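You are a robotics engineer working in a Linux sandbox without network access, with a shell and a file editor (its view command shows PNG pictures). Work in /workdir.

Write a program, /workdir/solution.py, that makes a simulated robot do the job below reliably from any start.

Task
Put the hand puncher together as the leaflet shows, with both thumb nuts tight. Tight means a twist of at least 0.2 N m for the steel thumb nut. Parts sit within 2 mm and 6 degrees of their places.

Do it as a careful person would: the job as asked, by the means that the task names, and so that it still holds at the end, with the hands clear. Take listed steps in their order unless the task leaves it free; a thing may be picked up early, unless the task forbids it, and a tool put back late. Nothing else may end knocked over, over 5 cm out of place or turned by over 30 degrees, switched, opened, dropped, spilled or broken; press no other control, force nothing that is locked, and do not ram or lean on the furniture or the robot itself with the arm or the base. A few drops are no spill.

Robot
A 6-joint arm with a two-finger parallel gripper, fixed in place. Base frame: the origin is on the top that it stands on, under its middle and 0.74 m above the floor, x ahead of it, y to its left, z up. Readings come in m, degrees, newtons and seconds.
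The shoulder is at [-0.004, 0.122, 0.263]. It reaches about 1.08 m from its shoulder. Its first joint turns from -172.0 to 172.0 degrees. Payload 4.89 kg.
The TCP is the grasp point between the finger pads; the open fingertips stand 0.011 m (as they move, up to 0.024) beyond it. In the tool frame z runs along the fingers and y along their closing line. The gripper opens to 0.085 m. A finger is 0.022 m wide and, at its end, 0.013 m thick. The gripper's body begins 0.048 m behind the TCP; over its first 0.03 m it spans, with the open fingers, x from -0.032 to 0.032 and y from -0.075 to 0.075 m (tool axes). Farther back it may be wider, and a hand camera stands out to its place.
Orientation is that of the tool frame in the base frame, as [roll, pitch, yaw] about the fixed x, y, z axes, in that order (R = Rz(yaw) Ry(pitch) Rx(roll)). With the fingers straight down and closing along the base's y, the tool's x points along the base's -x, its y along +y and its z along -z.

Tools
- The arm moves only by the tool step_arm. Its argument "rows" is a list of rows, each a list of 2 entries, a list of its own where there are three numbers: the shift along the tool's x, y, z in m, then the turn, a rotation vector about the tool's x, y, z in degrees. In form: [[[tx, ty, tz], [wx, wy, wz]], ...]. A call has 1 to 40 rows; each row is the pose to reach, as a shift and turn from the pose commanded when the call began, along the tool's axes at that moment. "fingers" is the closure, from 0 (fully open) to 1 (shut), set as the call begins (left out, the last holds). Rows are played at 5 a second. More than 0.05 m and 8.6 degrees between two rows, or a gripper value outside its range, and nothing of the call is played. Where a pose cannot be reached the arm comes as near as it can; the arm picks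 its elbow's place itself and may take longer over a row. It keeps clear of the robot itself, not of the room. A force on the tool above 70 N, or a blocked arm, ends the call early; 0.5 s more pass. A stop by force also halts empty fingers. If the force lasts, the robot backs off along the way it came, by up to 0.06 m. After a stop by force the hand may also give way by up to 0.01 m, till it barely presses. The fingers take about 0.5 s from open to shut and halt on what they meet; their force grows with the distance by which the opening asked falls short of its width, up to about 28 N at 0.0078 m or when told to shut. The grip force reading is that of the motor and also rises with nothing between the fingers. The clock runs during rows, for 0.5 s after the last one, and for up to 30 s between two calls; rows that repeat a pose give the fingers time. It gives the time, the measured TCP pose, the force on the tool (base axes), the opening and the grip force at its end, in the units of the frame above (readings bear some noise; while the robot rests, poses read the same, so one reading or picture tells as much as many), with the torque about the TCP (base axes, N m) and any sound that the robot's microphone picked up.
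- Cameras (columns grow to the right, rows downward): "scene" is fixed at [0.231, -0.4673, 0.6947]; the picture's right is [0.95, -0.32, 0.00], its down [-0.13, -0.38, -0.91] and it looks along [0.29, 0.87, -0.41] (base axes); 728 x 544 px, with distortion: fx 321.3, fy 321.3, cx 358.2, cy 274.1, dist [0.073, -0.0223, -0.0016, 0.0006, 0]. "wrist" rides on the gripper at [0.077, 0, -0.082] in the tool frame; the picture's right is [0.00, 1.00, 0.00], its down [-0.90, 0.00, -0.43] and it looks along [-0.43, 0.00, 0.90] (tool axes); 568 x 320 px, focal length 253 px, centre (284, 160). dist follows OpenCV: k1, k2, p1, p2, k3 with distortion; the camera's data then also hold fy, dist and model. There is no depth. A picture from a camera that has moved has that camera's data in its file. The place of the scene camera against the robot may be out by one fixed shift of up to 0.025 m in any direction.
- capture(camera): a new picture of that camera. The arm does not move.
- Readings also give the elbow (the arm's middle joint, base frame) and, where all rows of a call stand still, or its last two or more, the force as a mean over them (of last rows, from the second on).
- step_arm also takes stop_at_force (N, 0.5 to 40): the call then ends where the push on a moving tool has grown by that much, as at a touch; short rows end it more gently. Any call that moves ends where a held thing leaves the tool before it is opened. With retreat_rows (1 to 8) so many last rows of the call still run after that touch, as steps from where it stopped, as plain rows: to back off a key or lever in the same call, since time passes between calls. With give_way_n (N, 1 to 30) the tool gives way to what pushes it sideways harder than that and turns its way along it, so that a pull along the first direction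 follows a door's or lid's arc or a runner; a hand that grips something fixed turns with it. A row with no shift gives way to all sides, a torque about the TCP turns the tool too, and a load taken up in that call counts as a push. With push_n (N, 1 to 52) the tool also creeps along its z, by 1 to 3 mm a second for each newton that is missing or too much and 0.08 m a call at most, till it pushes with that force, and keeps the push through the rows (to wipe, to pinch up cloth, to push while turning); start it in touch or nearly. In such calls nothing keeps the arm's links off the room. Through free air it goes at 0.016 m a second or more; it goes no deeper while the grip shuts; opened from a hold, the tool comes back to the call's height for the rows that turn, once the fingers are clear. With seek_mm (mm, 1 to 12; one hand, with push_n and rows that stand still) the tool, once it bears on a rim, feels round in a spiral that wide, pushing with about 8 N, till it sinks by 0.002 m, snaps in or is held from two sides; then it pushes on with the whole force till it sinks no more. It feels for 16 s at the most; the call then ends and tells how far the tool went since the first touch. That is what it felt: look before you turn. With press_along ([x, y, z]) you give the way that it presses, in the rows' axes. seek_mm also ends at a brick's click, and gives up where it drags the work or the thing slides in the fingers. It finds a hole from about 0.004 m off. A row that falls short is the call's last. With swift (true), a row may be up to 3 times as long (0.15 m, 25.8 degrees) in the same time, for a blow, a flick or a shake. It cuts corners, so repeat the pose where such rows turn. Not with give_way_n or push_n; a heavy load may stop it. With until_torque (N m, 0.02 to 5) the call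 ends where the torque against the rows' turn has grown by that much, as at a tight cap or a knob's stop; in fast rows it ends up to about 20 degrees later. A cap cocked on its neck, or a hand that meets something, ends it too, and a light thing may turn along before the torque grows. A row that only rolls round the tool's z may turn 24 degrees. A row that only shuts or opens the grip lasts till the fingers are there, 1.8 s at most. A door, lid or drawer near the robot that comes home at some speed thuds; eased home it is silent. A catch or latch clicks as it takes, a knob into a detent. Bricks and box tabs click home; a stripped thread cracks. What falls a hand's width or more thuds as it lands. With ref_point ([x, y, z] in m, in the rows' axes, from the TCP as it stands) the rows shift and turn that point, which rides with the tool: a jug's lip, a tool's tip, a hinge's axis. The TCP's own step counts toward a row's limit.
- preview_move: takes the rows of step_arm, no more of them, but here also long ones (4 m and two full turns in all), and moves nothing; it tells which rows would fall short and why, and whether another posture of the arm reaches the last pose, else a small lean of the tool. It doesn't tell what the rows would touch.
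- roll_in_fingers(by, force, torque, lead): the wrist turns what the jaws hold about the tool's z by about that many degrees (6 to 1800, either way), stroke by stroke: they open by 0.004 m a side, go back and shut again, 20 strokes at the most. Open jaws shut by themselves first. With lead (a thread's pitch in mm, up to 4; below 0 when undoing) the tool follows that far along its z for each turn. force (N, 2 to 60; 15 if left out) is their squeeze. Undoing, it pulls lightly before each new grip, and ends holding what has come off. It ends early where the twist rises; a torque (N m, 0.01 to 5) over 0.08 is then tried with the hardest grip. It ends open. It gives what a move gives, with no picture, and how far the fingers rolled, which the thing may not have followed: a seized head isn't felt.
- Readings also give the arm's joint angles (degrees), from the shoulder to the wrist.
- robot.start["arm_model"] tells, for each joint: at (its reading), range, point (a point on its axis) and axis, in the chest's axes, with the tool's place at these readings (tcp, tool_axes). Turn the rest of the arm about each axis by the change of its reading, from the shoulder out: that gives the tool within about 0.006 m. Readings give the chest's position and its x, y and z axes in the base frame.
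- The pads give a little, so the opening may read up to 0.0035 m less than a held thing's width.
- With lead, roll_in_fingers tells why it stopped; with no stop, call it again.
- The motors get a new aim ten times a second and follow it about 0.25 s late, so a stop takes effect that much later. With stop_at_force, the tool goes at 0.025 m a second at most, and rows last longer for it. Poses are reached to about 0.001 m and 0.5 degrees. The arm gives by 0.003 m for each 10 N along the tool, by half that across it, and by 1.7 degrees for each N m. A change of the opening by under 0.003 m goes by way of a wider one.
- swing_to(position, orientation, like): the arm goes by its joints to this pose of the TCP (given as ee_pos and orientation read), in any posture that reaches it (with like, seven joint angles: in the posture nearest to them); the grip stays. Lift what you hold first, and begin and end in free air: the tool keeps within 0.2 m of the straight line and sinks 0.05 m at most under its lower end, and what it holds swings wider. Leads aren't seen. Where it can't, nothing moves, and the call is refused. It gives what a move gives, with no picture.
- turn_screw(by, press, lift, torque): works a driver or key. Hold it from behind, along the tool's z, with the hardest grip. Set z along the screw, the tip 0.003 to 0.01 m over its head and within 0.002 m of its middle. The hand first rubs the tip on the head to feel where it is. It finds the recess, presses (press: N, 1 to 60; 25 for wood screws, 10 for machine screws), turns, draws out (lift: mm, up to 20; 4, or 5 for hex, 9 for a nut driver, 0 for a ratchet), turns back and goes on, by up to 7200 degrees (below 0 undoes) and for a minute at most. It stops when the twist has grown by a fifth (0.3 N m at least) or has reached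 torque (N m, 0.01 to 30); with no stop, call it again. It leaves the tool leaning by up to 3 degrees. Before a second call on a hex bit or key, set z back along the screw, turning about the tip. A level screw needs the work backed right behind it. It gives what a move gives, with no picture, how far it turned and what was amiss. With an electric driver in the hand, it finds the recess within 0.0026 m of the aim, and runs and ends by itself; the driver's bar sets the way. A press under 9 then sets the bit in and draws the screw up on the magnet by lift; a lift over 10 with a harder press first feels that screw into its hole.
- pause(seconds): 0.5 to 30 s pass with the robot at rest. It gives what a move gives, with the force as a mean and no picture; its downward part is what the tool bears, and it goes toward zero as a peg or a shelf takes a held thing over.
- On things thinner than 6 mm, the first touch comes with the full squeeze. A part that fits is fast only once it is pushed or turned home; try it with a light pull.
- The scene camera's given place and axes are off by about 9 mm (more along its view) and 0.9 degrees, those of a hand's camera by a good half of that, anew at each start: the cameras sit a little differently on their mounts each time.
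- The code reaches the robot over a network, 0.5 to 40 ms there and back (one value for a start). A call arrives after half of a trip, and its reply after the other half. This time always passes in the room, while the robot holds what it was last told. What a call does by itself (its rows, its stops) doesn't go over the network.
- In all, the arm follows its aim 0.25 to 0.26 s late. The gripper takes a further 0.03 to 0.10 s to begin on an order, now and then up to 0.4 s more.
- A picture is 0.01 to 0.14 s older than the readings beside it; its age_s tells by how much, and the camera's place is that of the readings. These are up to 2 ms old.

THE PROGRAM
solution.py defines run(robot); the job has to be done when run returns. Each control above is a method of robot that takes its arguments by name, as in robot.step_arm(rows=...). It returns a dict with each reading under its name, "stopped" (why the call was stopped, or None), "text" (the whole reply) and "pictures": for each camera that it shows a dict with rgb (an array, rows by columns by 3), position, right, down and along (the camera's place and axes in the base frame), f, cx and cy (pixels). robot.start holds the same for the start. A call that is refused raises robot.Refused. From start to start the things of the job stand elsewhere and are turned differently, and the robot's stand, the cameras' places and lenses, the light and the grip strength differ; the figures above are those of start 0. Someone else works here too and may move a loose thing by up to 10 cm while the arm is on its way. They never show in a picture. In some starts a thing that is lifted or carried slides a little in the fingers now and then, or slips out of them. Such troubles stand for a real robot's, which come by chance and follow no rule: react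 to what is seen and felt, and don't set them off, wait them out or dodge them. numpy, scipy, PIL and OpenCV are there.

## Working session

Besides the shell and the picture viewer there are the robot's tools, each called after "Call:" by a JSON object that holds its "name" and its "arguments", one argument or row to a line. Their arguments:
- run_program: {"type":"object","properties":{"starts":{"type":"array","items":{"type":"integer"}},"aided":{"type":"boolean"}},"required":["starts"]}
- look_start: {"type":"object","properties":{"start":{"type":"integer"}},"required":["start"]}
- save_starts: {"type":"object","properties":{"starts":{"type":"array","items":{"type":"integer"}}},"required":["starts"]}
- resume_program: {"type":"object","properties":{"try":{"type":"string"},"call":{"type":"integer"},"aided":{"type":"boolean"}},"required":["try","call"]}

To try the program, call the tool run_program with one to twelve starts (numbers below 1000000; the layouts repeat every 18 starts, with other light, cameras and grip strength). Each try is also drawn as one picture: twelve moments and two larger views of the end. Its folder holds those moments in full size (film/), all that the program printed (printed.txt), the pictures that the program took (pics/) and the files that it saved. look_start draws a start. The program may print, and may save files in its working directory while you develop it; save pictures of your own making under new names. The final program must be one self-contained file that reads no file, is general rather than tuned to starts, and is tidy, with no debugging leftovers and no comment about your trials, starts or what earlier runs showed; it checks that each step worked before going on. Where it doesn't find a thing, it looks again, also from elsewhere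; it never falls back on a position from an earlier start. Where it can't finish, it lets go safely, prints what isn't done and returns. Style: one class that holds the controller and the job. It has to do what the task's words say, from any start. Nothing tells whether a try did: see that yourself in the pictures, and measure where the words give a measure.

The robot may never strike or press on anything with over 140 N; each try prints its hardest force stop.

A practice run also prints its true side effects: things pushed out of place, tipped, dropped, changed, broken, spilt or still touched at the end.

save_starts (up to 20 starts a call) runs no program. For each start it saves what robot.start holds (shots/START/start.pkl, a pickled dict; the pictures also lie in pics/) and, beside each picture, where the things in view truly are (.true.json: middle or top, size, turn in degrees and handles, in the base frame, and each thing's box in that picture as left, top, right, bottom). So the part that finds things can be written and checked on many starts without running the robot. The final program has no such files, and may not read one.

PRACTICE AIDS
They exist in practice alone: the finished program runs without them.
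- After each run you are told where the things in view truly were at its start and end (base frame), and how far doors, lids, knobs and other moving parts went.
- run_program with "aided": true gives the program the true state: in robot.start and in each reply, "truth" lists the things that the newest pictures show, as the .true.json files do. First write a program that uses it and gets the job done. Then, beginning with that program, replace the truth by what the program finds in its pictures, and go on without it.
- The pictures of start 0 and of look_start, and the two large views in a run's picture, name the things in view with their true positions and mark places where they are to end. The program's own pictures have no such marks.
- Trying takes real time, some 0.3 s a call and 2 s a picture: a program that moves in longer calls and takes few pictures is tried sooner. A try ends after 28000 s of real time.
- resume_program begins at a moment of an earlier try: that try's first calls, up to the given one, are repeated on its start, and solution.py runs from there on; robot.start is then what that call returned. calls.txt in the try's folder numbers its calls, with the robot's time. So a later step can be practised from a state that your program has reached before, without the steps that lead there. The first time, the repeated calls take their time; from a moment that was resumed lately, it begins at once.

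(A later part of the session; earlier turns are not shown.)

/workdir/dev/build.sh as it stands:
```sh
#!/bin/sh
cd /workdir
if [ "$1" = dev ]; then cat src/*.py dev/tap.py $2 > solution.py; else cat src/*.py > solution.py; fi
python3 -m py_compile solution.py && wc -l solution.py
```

```bash
cd /workdir && cat src/40_planning.py
```

```text
# ---------------------------------------------------------------- ways through the air

SKIM = 0.01
CARRYING_STEP = 0.013


def sunk(pose, start, opening, things, held, gap):
    """How far a pose may sink before hand or part come within a gap of something; None if they are within it already.

    Near the start of a way, where the part lay among its neighbours, a smaller gap will do.
    """
    gap *= min(0.3 + norm((pose[0] - start[0]) * FLAT) / 0.03, 1)
    depth, trial = None, 0
    while (spare := clearance(shifted(pose, -trial * UP), opening, things, held) - gap) > 0:
        depth, trial = trial, trial + max(spare - MM, 2 * MM)
    return depth


def detour(poses, opening, things, held, table):
    """A clear way bent sideways, so that the held part goes round tall things and keeps off the table's edge."""
    def hazard(pose):
        depth, part = sunk(pose, poses[0], opening, things, held, 1.4 * SKIM), carried(held, *pose)
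        if depth is None:
            return np.inf
        to_edge = -(table.hull @ [*centre(part)[:2], 1]).max()
        return (0.1 + ((skin(part)[:, 2].min() - depth) / 0.05) ** 2) * (1 + (max(0.1 - to_edge, 0) / 0.04) ** 2)

    lanes = np.arange(-10, 11)
    shifts = lanes[:, None] * CARRYING_STEP * np.cross(UP, along(heading(poses[-1][0] - poses[0][0])))
    hazards = np.array([[hazard(shifted(pose, shift)) for shift in shifts] for pose in poses]) + 0.003 * abs(lanes)
    straight = len(lanes) // 2
    hazards[:, straight] = np.minimum(hazards[:, straight], 100)
    ahead = np.full(hazards.shape, np.inf)
    ahead[-1, straight] = 0
    for _ in range(hazards.size):
        ahead = np.minimum(ahead, hazards + ndimage.minimum_filter(ahead, 3))
    cells, every = [(0, straight)], grid(range(len(poses)), range(len(lanes)))
    while ahead[cells[-1]] > 0:
        cells.append(min(map(tuple, every[abs(every - cells[-1]).max(1) == 1]), key=lambda cell: ahead[cell]))
    points = np.array([poses[row][0] + shifts[lane] for row, lane in cells])
    points[1:-1] = (points[:-2] + points[1:-1] + points[2:]) / 3
    return [(point, poses[row][1]) for point, (row, _) in zip(points, cells)]


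def lowered(poses, first, last, opening, things, held):
    """A clear way let down gently till the held part skims over the things; its ends keep the given heights."""
    heights = np.array([pose[0][2] - (sunk(pose, poses[0], opening, things, held, SKIM) or 0) for pose in poses])
    heights[[0, -1]] = np.maximum(heights[[0, -1]], [first, last])
    rows = np.arange(len(poses))
    heights = (heights - 0.01 * np.maximum(abs(rows - rows[:, None]) - 1, 0)).max(1)
    return [(np.r_[p[:2], height], R) for (p, R), height in zip(poses, heights)]


def route(start, end, opening, things, held, table):
    """The poses of the lowest clear way up, across and down; None if there is none.

    A part is carried slowly, and one that could roll away also very low, so that it comes to no harm if it slips.
    """
    floor, margin, step = (0.014, 0.016, CARRYING_STEP) if held else (TALLEST_PART, 0.012, 0.04)
    for height in (0, *np.arange(0.04, 0.145, 0.01), 0.16, 0.19, 0.23, 0.28, 0.34, 0.42):
        a, b = lifted(start, height), lifted(end, height)
        if any(clearance(pose, opening, things, held, floor) < margin for pose in [a] + between(a, b, 0.015)[::-1]):
            continue
        if all(clearance(pose, opening, things) > 0 for pose in between(end, b, 0.01)[2:]):
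            across = [a] + between(a, b, step)
            if held and held.shape.round:
                across = detour(across, opening, things, held, table)
                across = lowered(across, start[0][2] + 0.006, end[0][2], opening, things, held)
            return between(start, across[0], 0.02) + across[1:] + between(across[-1], end, 0.02) + [end]
    return None


# ---------------------------------------------------------------- grasps and viewpoints

def empty_slots():
    """The parts' places in the base's frame, in the leaflet's order, with how far each part goes down into its own."""
    slots = []
    for kind, xs, y, z, depth in (("die", (-34, 34), -15, 11.4, 6.5),
                                  ("strip", (0,), 12.5, 18, 36),
                                  ("bar", (0,), 3.6, 31, 23),
                                  ("nut", (-78, 78), 22, 45, 9),
                                  ("spring", (-34, 34), -15, 42, 3),
                                  ("pin", (-34, 34), -15, 31.8, 30.2)):
        for x in xs:
            slot = body(kind, np.eye(3), np.array([x, y, z]) * MM)
            slot.depth, slot.filled, slot.tight = depth * MM, False, False
            slots.append(slot)
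    return slots


def covers(upper, lower):
    """Whether a fitted part hides another one from view."""
    return ((lower.kind, upper.kind) in (("die", "bar"), ("strip", "bar"), ("bar", "nut"), ("spring", "pin"))
            and (lower.kind != "spring" or upper.p[0] == lower.p[0]))


def grip(width, y, z0, z1, lowest, steepest, offsets=(0,)):
    """Where the pads take a part (mm): on a line from z0 to z1, shifted along x by one of the offsets.

    To fit the part, their tips stay above `lowest` and the tool within `steepest` degrees of its axis.
    """
    line = np.linspace([0, y, z0], [0, y, z1], 12)
    return Record(width=width * MM, line=line * MM, lowest=lowest * MM, steepest=steepest,
                  offsets=np.array(offsets) * MM)


GRIPS = {"die": grip(22, 0, 1, 16, 8, 16), "spring": grip(19, 0, 1, 19, 6, 16), "nut": grip(26.8, 0, 4, 14, 2.5, 1),
         "pin": grip(27.5, 0, 32, 44, 28, 56), "bar": grip(58.2, 0, 1, 13, 2.5, 16, (0, -8, 8, -25, 25)),
         "strip": grip(22, 9.55, 1, 12, 2.5, 16, (0, -12, 12, -30, 30, -50, 50))}
EAR_GRIP = grip(41.2, 0, 1, 12, 2.5, 16, (-84, 84))  # on the broad ends of the strip
APPROACH = 0.045
RELEASE_GAP = 0.008
FIRST_TURN = 104  # by which a nut is started on its thread before the jaws let go of it
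UPRIGHT, EITHER_END, LYING = (0,), (0, 180), (90, -90)
STANCES = {"die": (EITHER_END, LYING), "nut": (UPRIGHT, LYING, EITHER_END), "spring": (EITHER_END, LYING),
           "pin": (LYING, UPRIGHT), "strip": (EITHER_END,), "bar": (UPRIGHT,)}


def flipped(part):
    return centred(part.kind, part.R @ turn([0, 1, 0], 180), centre(part))


def width_askew(spec, skew):
    """The gap between the pads when they hold a long part that many degrees askew."""
    return spec.width / np.cos(np.radians(skew)) + 2 * PAD_HALF_WIDTH * np.tan(np.radians(skew))


def closings(part, spec, freely):
    """The lines along which the fingers may close on a part, as (direction, width, price).

    Freely, a round part may also be taken by its ends, and a long one askew.
    """
    width, axis = spec.width, part.R[:, 2]
    if part.shape.round:
        level = unit(np.cross(UP, axis)) if tilt(part) % 179 > 1 else part.R[:, 0]
        lines = [(turn(axis, a) @ level, width, 0) for a in range(0, 180, 15)]
        lines += [(axis, part.shape.size[2], 3)] * freely
    else:
        lines = [(part.R[:, 1], width, 0)]
        for skew in (0, -12, 12, -24, 24) * freely:
            across = turn(UP, skew) @ unit(part.R[:, 1] * FLAT)
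            lines.append((across, width_askew(spec, abs(skew)), 1 + 0.15 * abs(skew)))
    return [(side * y, width, price) for y, width, price in lines for side in (1, -1) if abs(y[2]) < 0.4]


def grasp_options(part, spec, steepest):
    """Ways to take a part with the tool at most `steepest` degrees off its axis, each with a cost."""
    variants = [part, flipped(part)] if part.kind in REVERSIBLE and tilt(part) > 70 else [part]
    for variant, (y, width, price) in product(variants, closings(part, spec, steepest > 90)):
        axis = variant.R[:, 2]
        by_its_ends = abs(y @ axis) > 0.7
        toward = UP if by_its_ends else axis
        swings = Rotation.from_rotvec(np.outer(range(0, 360, 3), y), degrees=True)
        for z in swings.apply(unit(y * (y @ toward) - toward)):
            slant = angle(z, -axis)
            if z[2] > -0.48 or slant > steepest:
                continue
            cost = price + 0.025 * slant + 0.008 * angle(z, -UP) + 3 * abs(y[2])
            line = spec.line @ variant.R.T + variant.p
            if by_its_ends:
                line = centre(part) + np.linspace(-6, 6, 12)[:, None] * MM * z
            for offset in spec.offsets if steepest > 90 else spec.offsets[:3]:
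                yield Record(part=variant, spec=spec, R=np.column_stack([np.cross(y, z), y, z]), width=width,
                             line=line + offset * variant.R[:, 0], cost=cost + 30 * abs(offset))


def pad_place(grasp, lowest, floor):
    """The fingertips' place that covers most of the grip line and stays high enough, and the share covered."""
    part, R = grasp.part, grasp.R
    shifts = grid(np.arange(-8, 9), [0], np.arange(-4, 14, 0.5)) * MM
    tips = grasp.line.mean(0) + shifts @ R.T
    high = (((tips - part.p) @ part.R[:, 2] - PAD_HALF_WIDTH * abs(R[:, 0] @ part.R[:, 2]) >= lowest - 1e-6)
            & (tips[:, 2] - PAD_HALF_WIDTH * abs(R[2, 0]) >= floor))
    local = (grasp.line - tips[:, None]) @ R
    inside = np.minimum(PAD_HALF_WIDTH - 1.5 * MM - abs(local[..., 0]), -local[..., 2])
    cover = high * np.clip(inside / (4 * MM) + 0.5, 0, 1).mean(1)
    best = np.argmax(cover - abs(shifts) @ [12, 0, 3])
    return tips[best], cover[best]


def gripped(part, spec, pose, width):
    """A part in the tool frame, once the pads have centred it and squared it up as far as their gap tells."""
    held, y = relative(part, *pose), np.array([0.0, 1.0, 0.0])
    middle = spec.line.mean(0)
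    if not part.shape.round:
        side, skews = y * np.sign(held.R[1, 1]), np.arange(5, 40)
        left = np.interp(width, width_askew(spec, skews), skews, left=0) / max(angle(held.R[:, 1], side), 5)
        square = tip_over(held.R[:, 1], side + min(left, 1) * (held.R[:, 1] - side))
    elif abs(held.R[1, 2]) > 0.7:
        square, middle = tip_over(held.R[:, 2], y * np.sign(held.R[1, 2])), part.shape.middle
    else:
        square = tip_over(held.R[:, 2], held.R[:, 2] * (1 - y))
    R = square @ held.R
    held = body(part.kind, R, (held.p + held.R @ middle) * (1 - y) - R @ middle)
    held.width = width
    return held


def holding(held, goal):
    """The tool pose that puts the held part on the goal."""
    R = goal.R @ held.R.T
    return goal.p - R @ held.p, R


def tightness(pose, opening, things):
    """A cost for coming close to things beside the hand."""
    return 200 * max(0, 0.007 - clearance(shifted(pose, 0.006 * UP), opening, things))


def effort(start, end):
    """A cost for rolling the wrist far and for folding the arm up."""
    arm = posture(*end)
    return 0.002 * abs(arm.roll - posture(*start).roll) + 15 * max(0, 0.26 - arm.span)


def cheapest(options, surcharge):
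    """The option with the least cost plus surcharge; a surcharge of None rules an option out."""
    best, least = None, np.inf
    for option in sorted(options, key=lambda o: o.cost):
        if option.cost >= least:
            break
        extra = surcharge(option)
        if extra is not None and option.cost + extra < least:
            best, least = option, option.cost + extra
    if best:
        best.cost = least
    return best


def plan_insertion(held, start, goal, things):
    """The tool's pose with the held part on its goal; round parts may turn on the spot."""
    opening = held.width + RELEASE_GAP
    poses = [holding(held, body(goal.kind, turn(UP, yaw) @ goal.R, goal.p))
             for yaw in (range(0, 360, 20) if held.shape.round else [0])]
    if held.kind == "nut":
        poses = [pose for pose in poses if posture(*pose).roll + FIRST_TURN < ROLL_LIMIT - 5]

    def surcharge(option):
        if min(clearance(shifted(option.pose, rise * UP), opening, things) for rise in (0, 0.05)) > 0.3 * MM:
            return tightness(option.pose, opening, things)
    return cheapest([Record(pose=pose, cost=effort(start, pose)) for pose in poses if comfortable(pose)], surcharge)


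def free_spots(table, near, things):
    """Places on bare cloth, the best first: roomy ones, well within reach and close to a point."""
    cells = table.cells[(norm(table.cells) > 0.38) & (norm(table.cells) < 0.9)]
    room = np.min([table.to_rim(cells)[0]] + [distance(cells + 0.012 * UP, thing) for thing in things], axis=0)
    costs = norm(cells - near) + 5 * np.maximum(0.09 - room, 0) + 10 * (room < 0.035)
    spots = []
    while len(spots) < 20 and costs.min() < 10:
        spots.append(cells[costs.argmin()])
        costs[norm(cells - spots[-1]) < 0.045] = np.inf
    return spots


def plan_set_down(held, start, slopes, spots, table, things):
    """A tool pose that puts the held part on one of the spots, its axis at about one of the slopes,
    where it can be taken up again."""
    pitch = np.degrees(np.arctan2(held.R[0, 2], held.R[2, 2]))
    by_its_ends = abs(held.R[1, 2]) > 0.7
    points, room = hand_points(round((held.width + RELEASE_GAP) / MM))
    options = []
    for slope, slack in product(slopes, (0, -8, 8, -16, 16) if held.shape.round else (0,)):
        lean = slack if by_its_ends else wrap(180 + pitch - slope - slack)
        R = tool_axes(0, lean)
        part = carried(held, np.zeros(3), R)
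        foot = centre(part) * FLAT + skin(part)[:, 2].min() * UP
        part_lands_first = (points @ R[2] - room).min() > foot[2] + 0.3 * MM
        if abs(lean) < 60 and part_lands_first and (slopes == LYING or not by_its_ends):
            options += [Record(R=R, foot=foot, way=way, spot=spot, cost=0.06 * rank + 0.04 * abs(slack))
                        for rank, spot in enumerate(spots) for way in range(0, 360, 30)]

    def surcharge(option):
        spin = turn(UP, option.way)
        option.pose = option.spot - spin @ option.foot, spin @ option.R
        part = carried(held, *option.pose)
        poses = [(shifted(option.pose, 0.015 * UP), held)]
        if slopes == LYING:
            poses.append(((centre(part) + 0.02 * UP, tool_axes(heading(part.R[:, 2]), -50)), None))
        rolls = [0]
        if not held.shape.round:
            middle = part.p + part.R @ GRIPS[part.kind].line.mean(0) + 0.025 * UP
            grips = [(middle, tool_axes(heading(part.R[:, 0]) + way)) for way in (0, 180)]
            rolls = [abs(posture(*pose).roll) for pose in grips]
            poses.append((grips[np.argmin(rolls)], None))
        if (all(comfortable(pose) for pose, _ in poses) and table.to_rim(skin(part) * FLAT)[0].min() > 0.01
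                and all(clearance(pose, held.width + 0.014, things, load) > 0.008 for pose, load in poses)):
            return 0.4 * sum(effort(start, pose) for pose, _ in poses) + (max(rolls) > 150)
    return cheapest(options, surcharge)


def handy(spot, things):
    """Whether the outstretched arm can get its fingers round a small part on a spot of the table."""
    for slew, lean in product((0, -12, 12, -24, 24), (42, 37, 32, 25)):
        R = tool_axes(heading(spot) + slew, lean)
        pose = spot + 0.016 * UP - 0.014 * R[:, 2], R
        if comfortable(pose) and clearance(pose, 0.036, things) > MM:
            return True
    return False


def rake_strokes(part, things):
    """The shifts along the table that bring a far part, past all things, to a spot where it can be grasped."""
    strokes = []
    for slew in range(-60, 61, 10):
        way = -along(heading(part.p) + slew)
        for length in np.arange(0.02, 0.15, 0.01):
            if min(distance(centre(part) + length * way, thing) for thing in things) < 0.018:
                break
            if handy(centre(part) * FLAT + length * way, things):
                strokes.append(Record(way=way, length=length, cost=0.01 * abs(slew) + 5 * length))
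    return strokes


def plan_rake(held, start, part, strokes, things):
    """A tool pose that sets an ear of the held strip behind a far part, and one of the strokes to draw it in with."""
    options = []
    for stroke, end, height in product(strokes, (1, -1), (2, 6, 11)):
        R = turn(UP, heading(-end * stroke.way))
        pose = holding(held, body("strip", R, centre(part) * FLAT - R @ (np.array([53 * end, -16, -height]) * MM)))
        outward = max(norm(centre(part) + stroke.length * stroke.way) - FAR - 0.04, 0)
        options.append(Record(pose=pose, shift=(stroke.length + 0.009) * stroke.way,
                              cost=stroke.cost + 0.05 * height + 20 * outward))

    def surcharge(option):
        poses = [shifted(option.pose, share * option.shift) for share in np.linspace(0, 1, 4)]
        if all(clearance(pose, held.width, things, held) > MM for pose in poses):
            return effort(start, option.pose) + 400 * max(posture(*option.pose).span - LONGEST_SPAN + 0.01, 0)
    return cheapest(options, surcharge)


def plan_grasp(part, start, steepest, lowest, plan_release, things, failed=()):
    """The best grasp within reach that is unlike the failed ones and for which `plan_release` finds a way to let go."""
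    floor = skin(part)[:, 2].min() + 1.5 * MM
    upright = body(part.kind, np.eye(3), np.zeros(3))
    best_cover = pad_place(Record(part=upright, R=tool_axes(0), line=GRIPS[part.kind].line), lowest, 1.5 * MM)[1]

    def surcharge(grasp):
        least = floor
        for rise in np.array([2, 3, 4, 5, 0]) * MM:
            tips, cover = pad_place(grasp, lowest, least)
            least = tips[2] - PAD_HALF_WIDTH * abs(grasp.R[2, 0]) + rise
            pose = grasp.pose = tips - finger_depth(grasp.width) * grasp.R[:, 2], grasp.R
            steps = [shifted(pose, -back * grasp.R[:, 2]) for back in np.linspace(0, APPROACH, 4)]
            if cover < 0.33 or not comfortable(pose) or posture(*steps[-1]).room < 0.015:
                return None
            lifts = all(clearance(shifted(pose, up * UP), grasp.width, things) > 0.5 * MM for up in (0, 0.012, 0.025))
            for gap, price in ((0.014, 0), (0.008, 0.4)) if lifts else ():
                grasp.opening = min(grasp.width + gap, FULL_OPENING)
                if all(clearance(step, grasp.opening, things + [grasp.part]) > 0.5 * MM for step in steps):
                    release = plan_release(gripped(grasp.part, grasp.spec, pose, grasp.width), pose)
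                    repeats = sum(norm(p - pose[0]) < 0.012 and norm(turn_vector(R.T @ grasp.R)) < 20
                                  for p, R in failed)
                    return release and (price + 3 * max(0, best_cover - cover) + effort(start, pose) + 1.5 * repeats
                                        + tightness(pose, grasp.opening, things) + 0.5 * release.cost)
    specs = [GRIPS[part.kind]] + [EAR_GRIP] * (part.kind == "strip" and steepest > 90)
    return cheapest([option for spec in specs for option in grasp_options(part, spec, steepest)], surcharge)


def plan_view(target, reach, start, things, earlier=(), facing=None):
    """A tool pose from which the camera sees the target, from another side than in the earlier views."""
    rays = [unit([-0.3, side, 1]) for side in (0, -0.45, 0.45)] + [unit([-0.8, 0, 1])]
    facings = [facing] if facing is not None else heading(-start[1][:, 0] * FLAT) + np.arange(0, 360, 30)
    options = []
    for way, lean, ray, longer in product(facings, (0, -15, 15, -30, 30, -45), rays, (1, 1.25, 1.6)):
        R = tool_axes(way, lean)
        eye = target - R @ ray * reach * longer
        pose = eye - R @ CAMERA_PLACE, R
        alike = sum(max(0, 42 - angle(eye - target, view.p - target)) for view in earlier)
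        cost = (0.004 * norm(turn_vector(start[1].T @ R)) + 0.004 * abs(lean) + norm(pose[0] - start[0])
                + 0.4 * abs(ray[1]) + 2 * (longer - 1) + 0.04 * alike + 0.03 * max(0, angle(eye - target, UP) - 30))
        options.append(Record(pose=pose, eye=eye, cost=cost))
    ring = circle(*target, 0.012, 8)[0]
    blockers = [thing for thing in things if distance(target, thing) > 0.004]

    def surcharge(option):
        above = (lifted(option.pose, option.pose[0][2] + rise) for rise in (0, 0.025, 0.05, 0.1))
        gaps = (clearance(pose, FULL_OPENING, things, floor=TALLEST_PART) for pose in above)
        if comfortable(option.pose) and all(gap > 0.014 for gap in gaps):
            return effort(start, option.pose) + 3 * hidden(ring, option.eye, blockers).mean()
    return cheapest(options, surcharge)
```

```bash
cd /workdir && cat src/30_vision.py src/35_finding.py; cat dev/tap.py dev/sum.py
```

```text
# ---------------------------------------------------------------- pictures

def edge_tensor(image):
    gx, gy = (np.atleast_3d(cv2.Scharr(image, cv2.CV_32F, *order, scale=1 / 32)) for order in ((1, 0), (0, 1)))
    return np.dstack([(gx * gx).sum(2), (gx * gy).sum(2), (gy * gy).sum(2)])


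def prepare(shot, opening, tool_p, tool_R):
    """A wrist picture with its edges, the camera's data and the state of the hand."""
    logs = np.log(cv2.GaussianBlur(shot["rgb"].astype(np.float32), (0, 0), 0.6) + 20)
    axes = Rotation.from_matrix(np.column_stack([shot["right"], shot["down"], shot["along"]])).as_matrix()
    return Record(rgb=shot["rgb"], tensor=edge_tensor(logs), given_p=np.array(shot["position"], float), given_R=axes,
                  f=shot["f"], middle=np.array([shot["cx"], shot["cy"]]) - 0.5,
                  opening=opening, tool_p=tool_p, tool_R=tool_R)


def mount(view, error, margin=4):
    """Corrects the camera's place by its mounting error (shift, turn) and masks the fingers."""
    view.p = view.given_p + view.given_R @ error[:3]
    view.R = view.given_R @ Rotation.from_rotvec(error[3:]).as_matrix()
    if margin:
        taken = np.zeros(view.rgb.shape[:2], np.uint8)
        for box in finger_boxes(view.opening):
            box[4] = max(box[4], -0.072)
            corners = project(view, box_corners(box) @ view.tool_R.T + view.tool_p)
            cv2.fillConvexPoly(taken, cv2.convexHull(np.int32(np.round(corners))), 1)
        view.free = 1 - cv2.dilate(taken, np.ones((2 * margin + 1,) * 2, np.uint8))
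        view.free[:2] = view.free[-2:] = view.free[:, :2] = view.free[:, -2:] = 0


def project(view, points):
    local = (points - view.p) @ view.R
    return local[..., :2] / np.maximum(local[..., 2:], 1e-3) * view.f + view.middle


def sample(image, pixels, how=cv2.INTER_LINEAR):
    pixels = np.asarray(pixels, np.float32)
    count = pixels.size // 2
    rows = np.zeros((count // 256 + 1, 256, 2), np.float32)
    rows.reshape(-1, 2)[:count] = pixels.reshape(-1, 2).clip(-1e4, 1e4)
    values = cv2.remap(image, rows, None, how).reshape(-1, *image.shape[2:])
    return values[:count].reshape(pixels.shape[:-1] + image.shape[2:])


def in_sight(view, points, things=()):
    """Which points show in a view, neither behind the fingers nor behind the things."""
    free = sample(view.free, project(view, points), cv2.INTER_NEAREST) > 0
    return free & ~hidden(points, view.p, things)


def seen_edges(view, thing, others):
    """The visible edge points of a thing with their pixels and the edges' normals in the picture."""
    points, tangents = edges(thing, view.p)
    keep = in_sight(view, points, [thing]) & ~hidden(points, view.p, others, -0.5 * MM)
    points, tangents = points[keep], tangents[keep]
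    pixels = project(view, points)
    way = unit(project(view, points + 1e-4 * tangents) - pixels)
    return points, pixels, np.column_stack([-way[:, 1], way[:, 0]])


def contrast(view, pixels, normals, how=cv2.INTER_LINEAR):
    """The colour gradient along the normals, less the one across them."""
    J = sample(view.tensor, pixels, how)
    nx, ny = normals[..., 0], normals[..., 1]
    through = J[..., 0] * nx * nx + 2 * J[..., 1] * nx * ny + J[..., 2] * ny * ny
    return np.sqrt(np.maximum(3 * through - 2 * (J[..., 0] + J[..., 2]), 0))


def strength(contrasts):
    return contrasts ** 2 / (contrasts ** 2 + 0.04 ** 2)


def match_edges(view, thing, others, reach):
    """For each visible edge point: the picture's edge nearby, as an offset in pixels with a weight,
    and the pixels by which the point moves across the edge for each metre in space."""
    points, pixels, normals = seen_edges(view, thing, others)
    steps = spread(-2 * reach - 1, 2 * reach + 1, 0.5)
    profile = contrast(view, pixels[:, None] + normals[:, None] * steps[:, None], normals[:, None], cv2.INTER_CUBIC)
    before, here, after = profile[:, :-2], profile[:, 1:-1], profile[:, 2:]
    peaks = (here > before) & (here >= after)
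    worth = peaks * np.sqrt(here) * strength(here) * np.exp(-0.5 * (steps[1:-1] / reach) ** 2)
    best = np.arange(len(points)), worth.argmax(1)
    before, here, after = before[best], here[best], after[best]
    shift = np.clip(0.5 * (after - before) / np.maximum(2 * here - before - after, 1e-9), -0.5, 0.5)
    offsets = steps[1:-1][best[1]] + shift * (steps[1] - steps[0])
    local = (points - view.p) @ view.R
    rates = np.column_stack([normals, -(normals * local[:, :2]).sum(1) / local[:, 2]]) * view.f / local[:, 2:]
    weights = (worth[best] > 0) * strength(here) / (1 + (2 * offsets / reach) ** 2)
    return points, offsets, weights, rates @ view.R.T


def moved(thing, shift, spin):
    return centred(thing.kind, Rotation.from_rotvec(spin).as_matrix() @ thing.R, centre(thing) + shift)


def stiffness(shift, spin, axes=np.eye(3)):
    """Weights that tie a fit to its first guess, from the doubts (mm, degrees) along the given axes."""
    out = np.zeros((6, 6))
    out[:3, :3] = axes @ np.diag((np.ones(3) * shift * MM) ** -2.0) @ axes.T
    out[3:, 3:] = axes @ np.diag(np.radians(np.ones(3) * spin) ** -2.0) @ axes.T
    return out


RESTING = stiffness([20, 20, 0.03], [0.03, 0.03, 20])
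LOOSE = stiffness(6, 10)


def departure(thing, guess):
    return np.r_[centre(thing) - centre(guess), np.radians(turn_vector(thing.R @ guess.R.T))]


def fit(thing, views, others, ties, reaches=(4, 3, 2, 1.5, 1.2, 1, 1), riders=()):
    """Moves a model, and any that ride on it, until their edges lie on those in the pictures."""
    guess = thing
    for reach in reaches:
        normal, pull = ties.copy(), -ties @ departure(thing, guess)
        group = members(thing, riders)
        for view, member in product(views, group):
            points, offsets, weights, rates = match_edges(view, member, others + without(group, member), reach)
            jacobian = np.hstack([rates, np.cross(points - centre(thing), rates)])
            normal += jacobian.T * weights @ jacobian
            pull += jacobian.T * weights @ offsets
        step = np.linalg.solve(normal, pull)
        thing = moved(thing, step[:3], step[3:])
    return thing


def support(group, views, others, unseen=0.0):
    """From 0 to 1: the share of the things' visible edges that the pictures show; near `unseen` if few are visible."""
    shown, count = 10 * unseen, 10
    for view, member in product(views, group):
        _, pixels, normals = seen_edges(view, member, others + without(group, member))
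        near = pixels[:, None] + normals[:, None] * np.array([[-0.5], [0], [0.5]])
        shown += strength(contrast(view, near, normals[:, None]).max(1)).sum()
        count += len(pixels)
    return shown / count


def calibrate(base, views, error, reaches):
    """Fits the base and the camera's mounting error together, to views from all round."""
    guess, ties = base, block_diag(RESTING, stiffness([4, 4, 10], 1))
    for reach in reaches:
        normal, pull = ties.copy(), -ties @ np.r_[departure(base, guess), error]
        for view in views:
            mount(view, error, margin=0)
            points, offsets, weights, rates = match_edges(view, base, [], reach)
            jacobian = np.hstack([rates, np.cross(points - centre(base), rates),
                                  -rates @ view.R, -np.cross(points - view.p, rates) @ view.R])
            normal += jacobian.T * weights @ jacobian
            pull += jacobian.T * weights @ offsets
        step = np.linalg.solve(normal, pull)
        base, error = moved(base, step[:3], step[3:6]), error + step[6:]
    return base, error


# ---------------------------------------------------------------- finding things by colour

CONVINCING, CERTAIN = 0.4, 0.52
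RANDOM = np.random.default_rng(0)


def ramp(x, zero, one):
    return np.clip((x - zero) / (one - zero), 0, 1)


def tones(view):
    """Warmth, magenta and lightness of each pixel, in hundredths of a natural logarithm."""
    red, green, blue = np.moveaxis(100 * np.log(cv2.GaussianBlur(view.rgb.astype(np.float32), (0, 0), 1.0) + 8), 2, 0)
    return np.dstack([red - blue, (red + blue) / 2 - green, green])


def cloth_tone(views):
    """The tones of the table cloth: the largest dark surface in views from high up."""
    pixels = np.vstack([tones(view)[view.free > 0][::7] for view in views])
    rough = np.median(pixels[pixels[:, 2] < np.percentile(pixels[:, 2], 35)], 0)
    return np.median(pixels[(abs(pixels - rough) < [6, 4, 40]).all(1)], 0)


def classify(view, cloth):
    """Notes how well each pixel agrees with each material."""
    warm, magenta, light = np.moveaxis(tones(view) - np.float32(cloth), 2, 0)
    overexposed = ramp(cv2.blur(view.rgb, (3, 3)).min(2).astype(np.float32), 205, 228)
    warm *= 1 - overexposed
    bare = ramp(abs(warm), 14, 8) * ramp(magenta, -5, -2.5) * ramp(light, 55, 35) * ramp(light, -70, -50)
    plain = ramp(warm, -16, -8) * ramp(warm, 28, 18) * (1 - bare)
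    brass = np.maximum(ramp(magenta, -19, -26) * ramp(warm, 25, 45), ramp(warm, 80, 100) * ramp(magenta, 0, -10))
    view.colour = {"cloth": bare,
                   "red": ramp(magenta, 8, 18) * ramp(warm, 30, 60),
                   "wood": ramp(warm, 18, 28) * ramp(magenta, 0, -5) * (1 - brass),
                   "brass": np.maximum(brass, 0.6 * ramp(light, 110, 135) * ramp(warm, 45, 30)),
                   "blue": ramp(warm, -4, -14) * ramp(warm, -75, -60) * ramp(magenta, -2, -5) * ramp(light, 95, 75),
                   "white": plain * ramp(light, 60, 85),
                   "steel": plain * (0.4 + 0.6 * ramp(light, -35, -5)),
                   "black": plain * (0.4 + 0.6 * ramp(light, 25, -5))}


def outline(view, points):
    """The pixels inside the convex outline of some points."""
    mask = np.zeros(view.free.shape, np.uint8)
    ahead = points[(points - view.p) @ view.R[:, 2] > 0.015]
    if len(ahead) > 2:
        cv2.fillConvexPoly(mask, cv2.convexHull(np.int32(np.round(8 * project(view, ahead)))), 1, shift=3)
    return mask


def silhouette(view, thing, first=0):
    """The pixels that a thing covers, counting its solids from the given one on."""
    return np.max([outline(view, hull @ thing.R.T + thing.p) for hull in thing.shape.hulls[first:]], axis=0)


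def grown(mask, pixels):
    return cv2.dilate(mask, cv2.getStructuringElement(cv2.MORPH_ELLIPSE, (2 * int(round(pixels)) + 1,) * 2))


def bridged(mask, pixels):
    """A mask with its narrow gaps closed."""
    return 1 - grown(1 - grown(mask, pixels), pixels)


def map_table(views, parts=()):
    """The cells of the table top that are bare cloth once the parts are gone, their rim and their convex hull."""
    xs, ys = np.arange(-0.1, 1.4, 0.005), np.arange(-1.2, 1.0, 0.005)
    cells = grid(xs, ys, [0.0]).reshape(len(xs), len(ys), 3)
    seen = [sample(cv2.blur(view.colour["cloth"], (3, 3)) * view.free, project(view, cells)) > 0.8 for view in views]
    patches = ndimage.label(ndimage.binary_opening(np.any(seen, axis=0), iterations=2))[0]
    bare = patches == 1 + np.bincount(patches.ravel())[1:].argmax()
    hull = ConvexHull(cells[bare][:, :2]).equations
    for part in parts:
        bare |= (distance(cells + centre(part)[2] * UP, part) < 0.02) & within(hull, cells)
    rim = bare & ~ndimage.binary_erosion(bare)
    return Record(cells=cells[bare], rim=cells[rim], to_rim=KDTree(cells[rim]).query, hull=hull)


def within(hull, points):
    return np.all([points[..., :2] @ side[:2] + side[2] < 0 for side in hull], axis=0)


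def marks(view, flats):
    """Three masks: the faces of some flat things, their own edges, and patches where other edges betray something."""
    faces = np.max([silhouette(view, flat) for flat in flats], axis=0)
    own, scale = np.zeros_like(faces), view.f / min(norm(centre(flat) - view.p) for flat in flats)
    for flat in flats:
        for pixel in np.int32(np.round(seen_edges(view, flat, without(flats, flat))[1])):
            cv2.circle(own, pixel.tolist(), int(0.004 * scale + 1), 1, -1)
    own = bridged(own, 0.007 * scale)
    strange = faces * (1 - own) * (view.tensor[..., 0] + view.tensor[..., 2] > 0.075 ** 2)
    faces = grown(faces, 2)
    return faces, own * faces, bridged(strange, 0.007 * scale)


def clues(kind, views, table, known):
    """For each view: how well its pixels suit the kind, and which of them may show it at all.

    Known things of a like colour are left out; but on the strip and the bar, a nut or pin shows by its edges.
    The drawings on the leaflet count as paper.
    """
    colour, plain = SHAPES[kind].colour, {"white", "steel", "black"}
    flats = [thing for thing in known if thing.kind in ("strip", "bar") and kind in ("nut", "pin")]
    out = []
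    for view in views:
        usable, suits = view.free * (outline(view, table.rim) if table else 1), view.colour[colour]
        for thing in without(known, *flats):
            alike = thing.shape.colour == colour or {thing.shape.colour, colour} <= plain
            if thing.kind == "leaflet" or alike:
                usable = usable * (1 - grown(silhouette(view, thing), 5 if thing.kind == "leaflet" else 2))
            elif thing.kind == "base" and colour in plain:
                usable = usable * (1 - grown(silhouette(view, thing, first=1), 2))
        if kind == "leaflet":
            suits = bridged(np.uint8(suits > 0.5), 10)
        if flats:
            faces, own, patches = marks(view, flats)
            usable, suits = usable * (1 - own), np.where(faces, patches * ramp(suits, 0.4, 0.8), suits)
        out.append(Record(view=view, usable=np.float32(usable), suits=np.float32(suits * usable)))
    return out


def colour_shares(thing, clue_list):
    """The share of a thing's colour within its outline, and in a ring round it."""
    totals = np.zeros((2, 2))
    for clue in clue_list:
        view = clue.view
        inner = silhouette(view, thing)
        ring = grown(inner, max(2, 0.003 * view.f / norm(view.p - centre(thing)))) - inner
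        for row, mask in enumerate((inner, ring)):
            totals[row] += clue.suits[mask > 0].sum(), clue.usable[mask > 0].sum()
    return totals[:, 0] / (totals[:, 1] + [40, 20])


def agreement(thing, clue_list, others):
    """From 0 to 1: how well the colours and edges in the pictures bear out a thing's pose."""
    inner, ring = colour_shares(thing, clue_list)
    return 0.5 * (inner - ring) + 0.5 * support([thing], [clue.view for clue in clue_list], others)


@lru_cache(maxsize=None)
def stencil(kind):
    """Points in and round the broad face of a large thing, weighted +1 inside and against that outside."""
    model = body(kind, np.eye(3), np.zeros(3))
    count = np.arange(233)
    shares = np.column_stack([(count + 0.5) / 233, (count * 144 + 0.5) % 233 / 233])
    if kind == "leaflet":
        corner, end, _, top = np.array(LEAFLET_FACE) * MM
        points = corner + (shares * 1.2 - 0.1) @ [end - corner, top - corner]
    else:
        span = model.shape.size[:2] + 2 * min(0.3 * model.shape.size[1], 0.03)
        points = np.column_stack([(shares - 0.5) * span, np.full(233, 0.007)])
< truncated lines 308-329 >
..., 5] = RANDOM.uniform(0, 360, len(poses))
    length = SHAPES[kind].size[0]
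    doubt = np.array([0.08 * length, 0.08 * length, 0.006 * tilting, 5 * tilting, 3 * tilting, 8])
    for scale, keep in ((1, 60), (0.7, 20), (0.5, 10), (0.35, 6), (0.25, 4), (0.15, 1)):
        worth = votes(points @ axes(poses).transpose(0, 2, 1) + poses[:, None, :3]) @ weights
        worth -= 10 * (to_places(poses[:, :3])[0] > 0.025)
        if fronting:
            worth -= 10 * ((unit(poses[:, :3] - fronting.p) * axes(poses)[:, :, 1]).sum(1) < 0.7)
        best = poses[np.argsort(-worth)[:keep]]
        copies = np.repeat(best, 900 // keep, 0)
        poses = np.vstack([best, copies + scale * doubt * RANDOM.normal(size=copies.shape)])
    return body(kind, axes(best)[0], best[0, :3])


def best_of(things, count):
    return sorted(things, key=lambda thing: -thing.score)[:count]


def find_large(kind, views, table, known, places, fronting=None, last_seen=()):
    """The base, board, leaflet, strip or bar, with its `score`; None if its colour is nowhere.

    It is sought at the given places and where it was last seen, with its front toward the thing `fronting`.
    """
    clue_list = clues(kind, views, table, known)
    tilting = kind in ("strip", "bar")
    rough = search_large(kind, clue_list, places, tilting, fronting)
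    if not rough:
        return None

    def tried(guess, ties, price):
        thing = fit(guess, views, known, ties, (12, 9, 6, 4, 3, 2, 1.5, 1, 1)[2 * tilting:])
        thing.score, thing.terms = agreement(thing, clue_list, known) - price, (ties, price)
        return thing

    found = [tried(thing, RESTING, 0) for thing in last_seen if thing.kind == kind]
    for yaw in (0,) if fronting else (0, 180):
        R = rough.R @ turn(UP, yaw)
        guess = body(kind, R, rough.p + (rough.R - R) @ rough.shape.hulls[0].mean(0))
        level = turn(UP, heading(guess.R[:, 0]))
        floors = {ground(guess.p + aside * guess.R[:, 1], known) for aside in (-0.01, 0, 0.01)} if tilting else {0}
        found += [tried(body(kind, level, guess.p * FLAT + floor * UP), RESTING, 0) for floor in floors]
        if tilting:
            found.append(tried(guess, stiffness(6, [3, 8, 8], guess.R), 0.02))
    for thing in best_of(found, 2) if tilting and best_of(found, 1)[0].score < 0.75 else []:
        for way in range(0, 360, 90):
            found.append(tried(moved(thing, 0.008 * thing.R @ along(way), np.zeros(3)), *thing.terms))
    return best_of(found, 1)[0]


def bulk(kind):
    """The middle and the radius of a round part's thickest drum."""
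    _, _, radius, z0, z1 = SHAPES[kind].drums[0]
    return (z0 + z1) / 2 * UP, radius


def thickest(part):
    return part.p + part.R @ bulk(part.kind)[0]


def blob_votes(kind, clue_list, spots):
    """How much the pictures look like a lone patch of the part's colour and size at each spot."""
    total, weight = 0, 0.6
    for clue in clue_list:
        view = clue.view
        radius = bulk(kind)[1] * view.f / norm(view.p - spots.mean(0)).clip(0.08, max(view.p[2] * 1.15, 0.1))
        both = np.dstack([clue.suits, clue.usable])
        inner, outer = (cv2.GaussianBlur(both, (0, 0), k * radius) for k in (0.55, 1.5))
        patch = inner[..., 0] / (inner[..., 1] + 0.05) - outer[..., 0] / (outer[..., 1] + 0.05)
        votes = sample(np.dstack([patch * inner[..., 1], inner[..., 1]]), project(view, spots))
        total, weight = total + votes[:, 0], weight + votes[:, 1]
    return total / weight


def stances(kind, floors, uneven, height):
    """The ways a round part may stand, lie or (a pin) hang in a hole, as (axes, height of its bulk, ties, price)."""
    middle, radius = bulk(kind)
    around = range(0, 180 if kind in REVERSIBLE else 360, 30)
    for floor in floors:
        yield np.eye(3), floor + middle[2], RESTING, 0
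        if kind not in REVERSIBLE:
            yield turn([1, 0, 0], 180), floor + SHAPES[kind].size[2] - middle[2], RESTING, 0.01
        if kind == "pin" and floor > 0.03:
            yield np.eye(3), floor + middle[2] - 0.03, stiffness([20, 20, 1], [0.03, 0.03, 20]), 0
    for floor in floors:
        for way in around:
            yield turn(along(way), 90), floor + radius, stiffness([20, 20, 0.5], [3, 3, 20]), 0.02
    if uneven:
        for slant, way in [(0, 0)] + [(slant, way) for slant in (25, 50, 70) for way in range(0, 360, 30)]:
            yield turn(along(way), slant), height, LOOSE, 0.03


def at_rest(part, things):
    """Whether a round part neither floats nor is sunk in something."""
    points = skin(part)
    gap = min([points[:, 2].min()] + [distance(points, thing).min() for thing in things])
    return gap < 0.005 and all(distance(thickest(part), thing) > 0.003 for thing in things)


def find_round(kind, clue_list, known, near, reach, enough=1.0):
    """The best-fitting pose of a round part within reach of a point, with its `score`."""
    middle, radius = bulk(kind)
    spots = near * FLAT + grid(spread(-reach, reach, MM), spread(-reach, reach, MM), np.arange(6, 70, 2) * MM)
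    votes = blob_votes(kind, clue_list, spots)
    peak = spots[votes.argmax()]
    floors = sorted({ground(point, known) for point in [peak, *circle(*peak, radius * 0.4, 4)[0]]})
    uneven = len({ground(point, known) for point in [peak, *circle(*peak, radius + 0.004, 12)[0]]}) > 1
    views = [clue.view for clue in clue_list]

    def tried(R, spot, ties, price):
        thing = fit(body(kind, R, spot - R @ middle), views, known, ties, (3, 2, 1.5, 1, 1))
        thing.score = agreement(thing, clue_list, known) - price - 0.2 * (not at_rest(thing, known))
        thing.terms, thing.views = (ties, price), views
        return thing

    found = []
    for R, height, ties, price in stances(kind, floors, uneven, peak[2]):
        spot = spots[np.argmax(votes - 1e3 * abs(spots[:, 2] - height))] * FLAT + height * UP
        found.append(tried(R, spot, ties, price))
        if found[-1].score > enough:
            return found[-1]
    for count in (4, 2, 1, 1):
        for thing, way in product(best_of(found, count), range(20 * count, 20 * count + 360, 60)):
            found.append(tried(thing.R, thickest(thing) + 0.003 * along(way), *thing.terms))
            if thing.terms[0] is LOOSE:
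                found.append(tried(turn(thing.R @ along(way), 14) @ thing.R, thickest(thing), *thing.terms))
    return best_of(found, 1)[0]


def wrong_way_up(nut, views):
    """Whether a nut's upper face shows the ring of its collar where the model has it plain, or the other way round."""
    plain = nut.R[2, 2] > 0
    ring = circle(0, 0, 14 * MM if plain else MM, 7.5 * MM, 24)[0] @ nut.R.T + nut.p
    edginess = np.median([sample(view.tensor, project(view, ring))[:, ::2].sum(1) for view in views])
    return abs(nut.R[2, 2]) > 0.7 and (edginess > 0.055 ** 2) == plain


def find_small(wanted, views, table, known):
    """The loose round parts in the views, at most as many of each kind as wanted."""
    low, high = table.rim.min(0), table.rim.max(0)
    spots = grid(np.arange(low[0], high[0], 0.005), np.arange(low[1], high[1], 0.005), [0.0])
    spots = spots[within(table.hull, spots) & (norm(spots) > 0.25)]
    spots = (spots + np.arange(8, 70, 7)[:, None, None] * MM * UP).reshape(-1, 3)
    candidates = []
    for kind, count in wanted.items():
        clue_list = clues(kind, views, table, known)
        votes = blob_votes(kind, clue_list, spots)
        for _ in range(count + 7):
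            peak = spots[votes.argmax()]
            if votes.max() < 0.12:
                break
            votes[norm((spots - peak) * FLAT) < 0.02] = 0
            seeing = [clue for clue in clue_list if sample(clue.usable, project(clue.view, peak[None]))[0] > 0.5]
            seeing.sort(key=lambda clue: norm(clue.view.p - peak))
            if seeing:
                candidates.append(find_round(kind, seeing[:4], known, peak, 0.008, enough=0.7))
    found = []
    for thing in best_of(candidates, len(candidates)):
        if thing.score > CONVINCING and sum(other.kind == thing.kind for other in found) < wanted[thing.kind]:
            unexplained = colour_shares(thing, clues(thing.kind, thing.views, table, known + found))[0]
            if unexplained > 0.3:
                found.append(thing)
    return found


# ================================================================ development wrapper
import pickle, time, traceback, builtins
np.set_printoptions(precision=2, suppress=True, linewidth=200)
NAMES={'hand punch base':'base','stop strip':'strip','guide bar':'bar','punch die':'die','rubber spring':'spring','punch pin':'pin','steel thumb nut':'nut','punch parts board':'board','leaflet':'leaflet'}
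LOG=open('log.txt','w')
class Tap:
    def __init__(s,r): s.r=r; s.start=r.start; s.Refused=r.Refused; s.n=0; s.state=r.start; s.truth=[]; s.T=[]
    def __getattr__(s,name):
        def f(**kw):
            o=getattr(s.r,name)(**kw); s.n+=1
            if name=='capture':
                pickle.dump(dict(o,state={k:v for k,v in s.state.items() if k!='pictures'}),open('v%03d.pkl'%s.n,'wb'))
                s.truth=[t for t in o.get('truth',[]) if t['name'] in NAMES]
                s.T=[t for t in s.T if not any(u['name']==t['name'] and norm(np.array(u['centre'])-t['centre'])<.015 for u in s.truth)]+s.truth
            elif 'ee_pos' in o:
                s.state=o
                if name!='step_arm' or 'push_n' in kw or (o['stopped'] and 'stop_at_force' not in kw):
                    log('   ',name,'seek' if 'push_n' in kw else '',str(o['stopped'])[:70],o.get('fingers rolled',''),np.array(o['ft_force']))
                snd=[l[:90] for l in o['text'].split('\n') if l.strip() and not l.startswith(('time_s','ee_pos','orient','ft_force','wrist_t','opening','grip_f','joint','elbow','chest','stopped','fingers rolled','mean','ft_','truth','the twist','strokes','the tool went','stops so far'))]
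                if snd: log('    SOUND',snd)
            return o
        return f
def log(*x): builtins.print('#%d %.0fs'%(TAP.n,TAP.state['time_s']),*x,file=LOG,flush=True)
def print(*x): log('PRINT',*x); builtins.print(*x)
def versus(t,fresh=False):
    if t is None: return 'None'
    c=[u for u in (TAP.truth if fresh else TAP.T) if NAMES[u['name']]==t.kind]; s='%s%s t%.0f'%(t.kind,' %.2f'%t.score if hasattr(t,'score') else '',tilt(t))
    if not c: return s+' at %s'%(centre(t)*1000)
    u=min(c,key=lambda u:norm(np.array(u['centre'])-centre(t))); d=(centre(t)-u['centre'])*1000
    return '%s%s/%d d[%.1f %.1f %.1f]%s'%('!!' if norm(d)>5 or abs(tilt(t)-u['tilt'])>6 else '',s,u['tilt'],*d,'' if t.shape.round else ' y%.1f'%wrap(heading(t.R[:,0])-u['yaw']))
def hook(name,after):
    old=getattr(Assembler,name)
    def new(self,*a,**k):
        t=time.process_time(); r=old(self,*a,**k)
        try: log(name,after(self,r,*a,**k),'cpu%.0f'%(time.process_time()-t))
        except Exception: log(name,traceback.format_exc())
        return r
    setattr(Assembler,name,new)
_support=support; LAST=[]
def support(g,v,o,**k):
    r=_support(g,v,o,**k); LAST[:]=[r,g]; return r
def snapshot(s,name):
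    pickle.dump({k:([Record(**{a:b for a,b in vars(t).items() if a not in('views','shape','first_seen','terms')}) for t in v] if isinstance(v,list) else v) for k,v in vars(s).items() if k not in('robot','held','failed_grasps') and (k!='table' or name=='state')},open('%s%03d.pkl'%(name,TAP.n),'wb')); return ''
hook('overview',lambda s,r:', '.join(versus(t) for t in [s.base]+s.scenery[:2]))
hook('calibrate_camera',lambda s,r,v:'%s %s %s'%(s.mount_error[:3]*1000,np.degrees(s.mount_error[3:]),versus(s.base)))
hook('survey',lambda s,r,*a:snapshot(s,'state')+', '.join(versus(t) for t in s.scenery[:2]+s.loose))
hook('inspect',lambda s,r,p:snapshot(s,'state')+versus(r)+' r%.2f'%norm(r.p))
hook('choose_grasp',lambda s,r,*a:r[0] and 'direct %s lean %.0f slant %.0f open %.0f cost %.2f'%(r[1],angle(r[0].R[:,2],-UP),angle(r[0].R[:,2],-r[0].part.R[:,2]),r[0].opening*1000,r[0].cost))
hook('pick',lambda s,r,p,g:'support %.2f open %.1f'%(LAST[0],s.opening*1000))
hook('see_held',lambda s,r,v:'%s %s model: %s open %.1f'%(departure(r,s.held)[:3]*1000,np.degrees(departure(r,s.held)[3:]),versus(carried(s.held,*s.pose),True),s.opening*1000))
hook('locate_base',lambda s,r,*a:'support %.2f %s'%(LAST[0],versus(s.base)))
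hook('seated',lambda s,r,sl,v:'%s | support %.2f colour %.2f %s off %s'%(r and 'ok',LAST[0],colour_shares(LAST[1][0],clues(sl.kind,v,None,[]))[0],versus(LAST[1][0]),(LAST[1][0].p-s.in_place(sl).p)*1000))
hook('lower_into',lambda s,r,sl,e:'%s %s'%(r,(s.p-e[0])*1000))
hook('set_down',lambda s,r:'at %s tilt %.0f low %.1f'%(r.p*1000,tilt(r),skin(r)[:,2].min()*1000))
_feel=Assembler.feel
def feel(self,target,force,step):
    r=_feel(self,target,force,step)
    if force==6 and r>.0025: log('    blocked %.1f'%(r*1000),TAP.state['stopped'] and TAP.state['stopped'][:60],np.array(TAP.state['ft_force']))
    return r
Assembler.feel=feel
def run(robot):
    global TAP
    TAP=Tap(robot)
    try: Assembler(TAP).run()
    except Exception: log(traceback.format_exc()); raise
_route=route
def route(start,end,opening,things,held,table):
    r=_route(start,end,opening,things,held,table)
    if held: log('    route',r and ' '.join('%.0f'%(1000*skin(carried(held,*q))[:,2].min()) for q in r[::3]))
    return r
import re,sys,glob,numpy as np,collections
S=collections.defaultdict(list)
for f in sorted(glob.glob(f'/workdir/runs/{sys.argv[1]}_start*/log.txt')):
    s=f.split('start')[1].split('/')[0]
    for l in open(f):
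        l=l.strip(); n=l.split()[0] if l else ''
        if 'Traceback' in l or 'Error' in l: print(s,l[:150])
        if 'PRINT' in l and 'assembled' not in l or 'choose_grasp None' in l or 'SOUND' in l: print(s,l[:130])
        for step in ('survey','inspect','calibrate_camera'):
            if f' {step} ' in l:
                for m in re.finditer(r'(!!)?(\w+) ?([\d.]+)? t(\d+)/(\d+) d\[(.*?)\]',l):
                    e=np.linalg.norm(np.array(m[6].split(),float)); sc=float(m[3] or 1); S[step,m[2]].append((sc,e))
                    if m[2]!='leaflet' and (m[1] or e>2.5 or sc<.6) or e>10: print(s,n,step,m[0])
        m=re.search(r'seated (\w+) \| support ([\d.]+) colour ([\d.]+) (!!)?(\w+)',l)
        if m and (m[1]=='ok' and (m[4] or float(m[2])<.66 or float(m[3])<.35) or m[1]=='None' and (not m[4] or float(m[2])>.45 and float(m[3])>.1)): print(s,l[:140])
        if 'lower_into False' in l: print(s,l[:100])
        m=re.search(r'pick support ([\d.]+)',l)
        if m and (float(m[1])<.45 or '!!' in l): print(s,l[:120])
        m=re.search(r'locate_base support ([\d.]+) .* d\[(.*?)\]',l)
        if m and (float(m[1])<.5 or np.linalg.norm(np.array(m[2].split(),float))>2): print(s,l[:120])
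if len(sys.argv)>2:
    for k,v in sorted(S.items()): v=np.array(v); print(k,len(v),'score min %.2f med %.2f err med %.1f max %.1f'%(v[:,0].min(),np.median(v[:,0]),np.median(v[:,1]),v[:,1].max()))
```

```bash
cd /workdir && dev/build.sh dev && awk 'length>120{print FILENAME": "FNR}' src/*.py; python3 -m pyflakes src/../solution.py 2>/dev/null | head
```

```text
1941 solution.py
```

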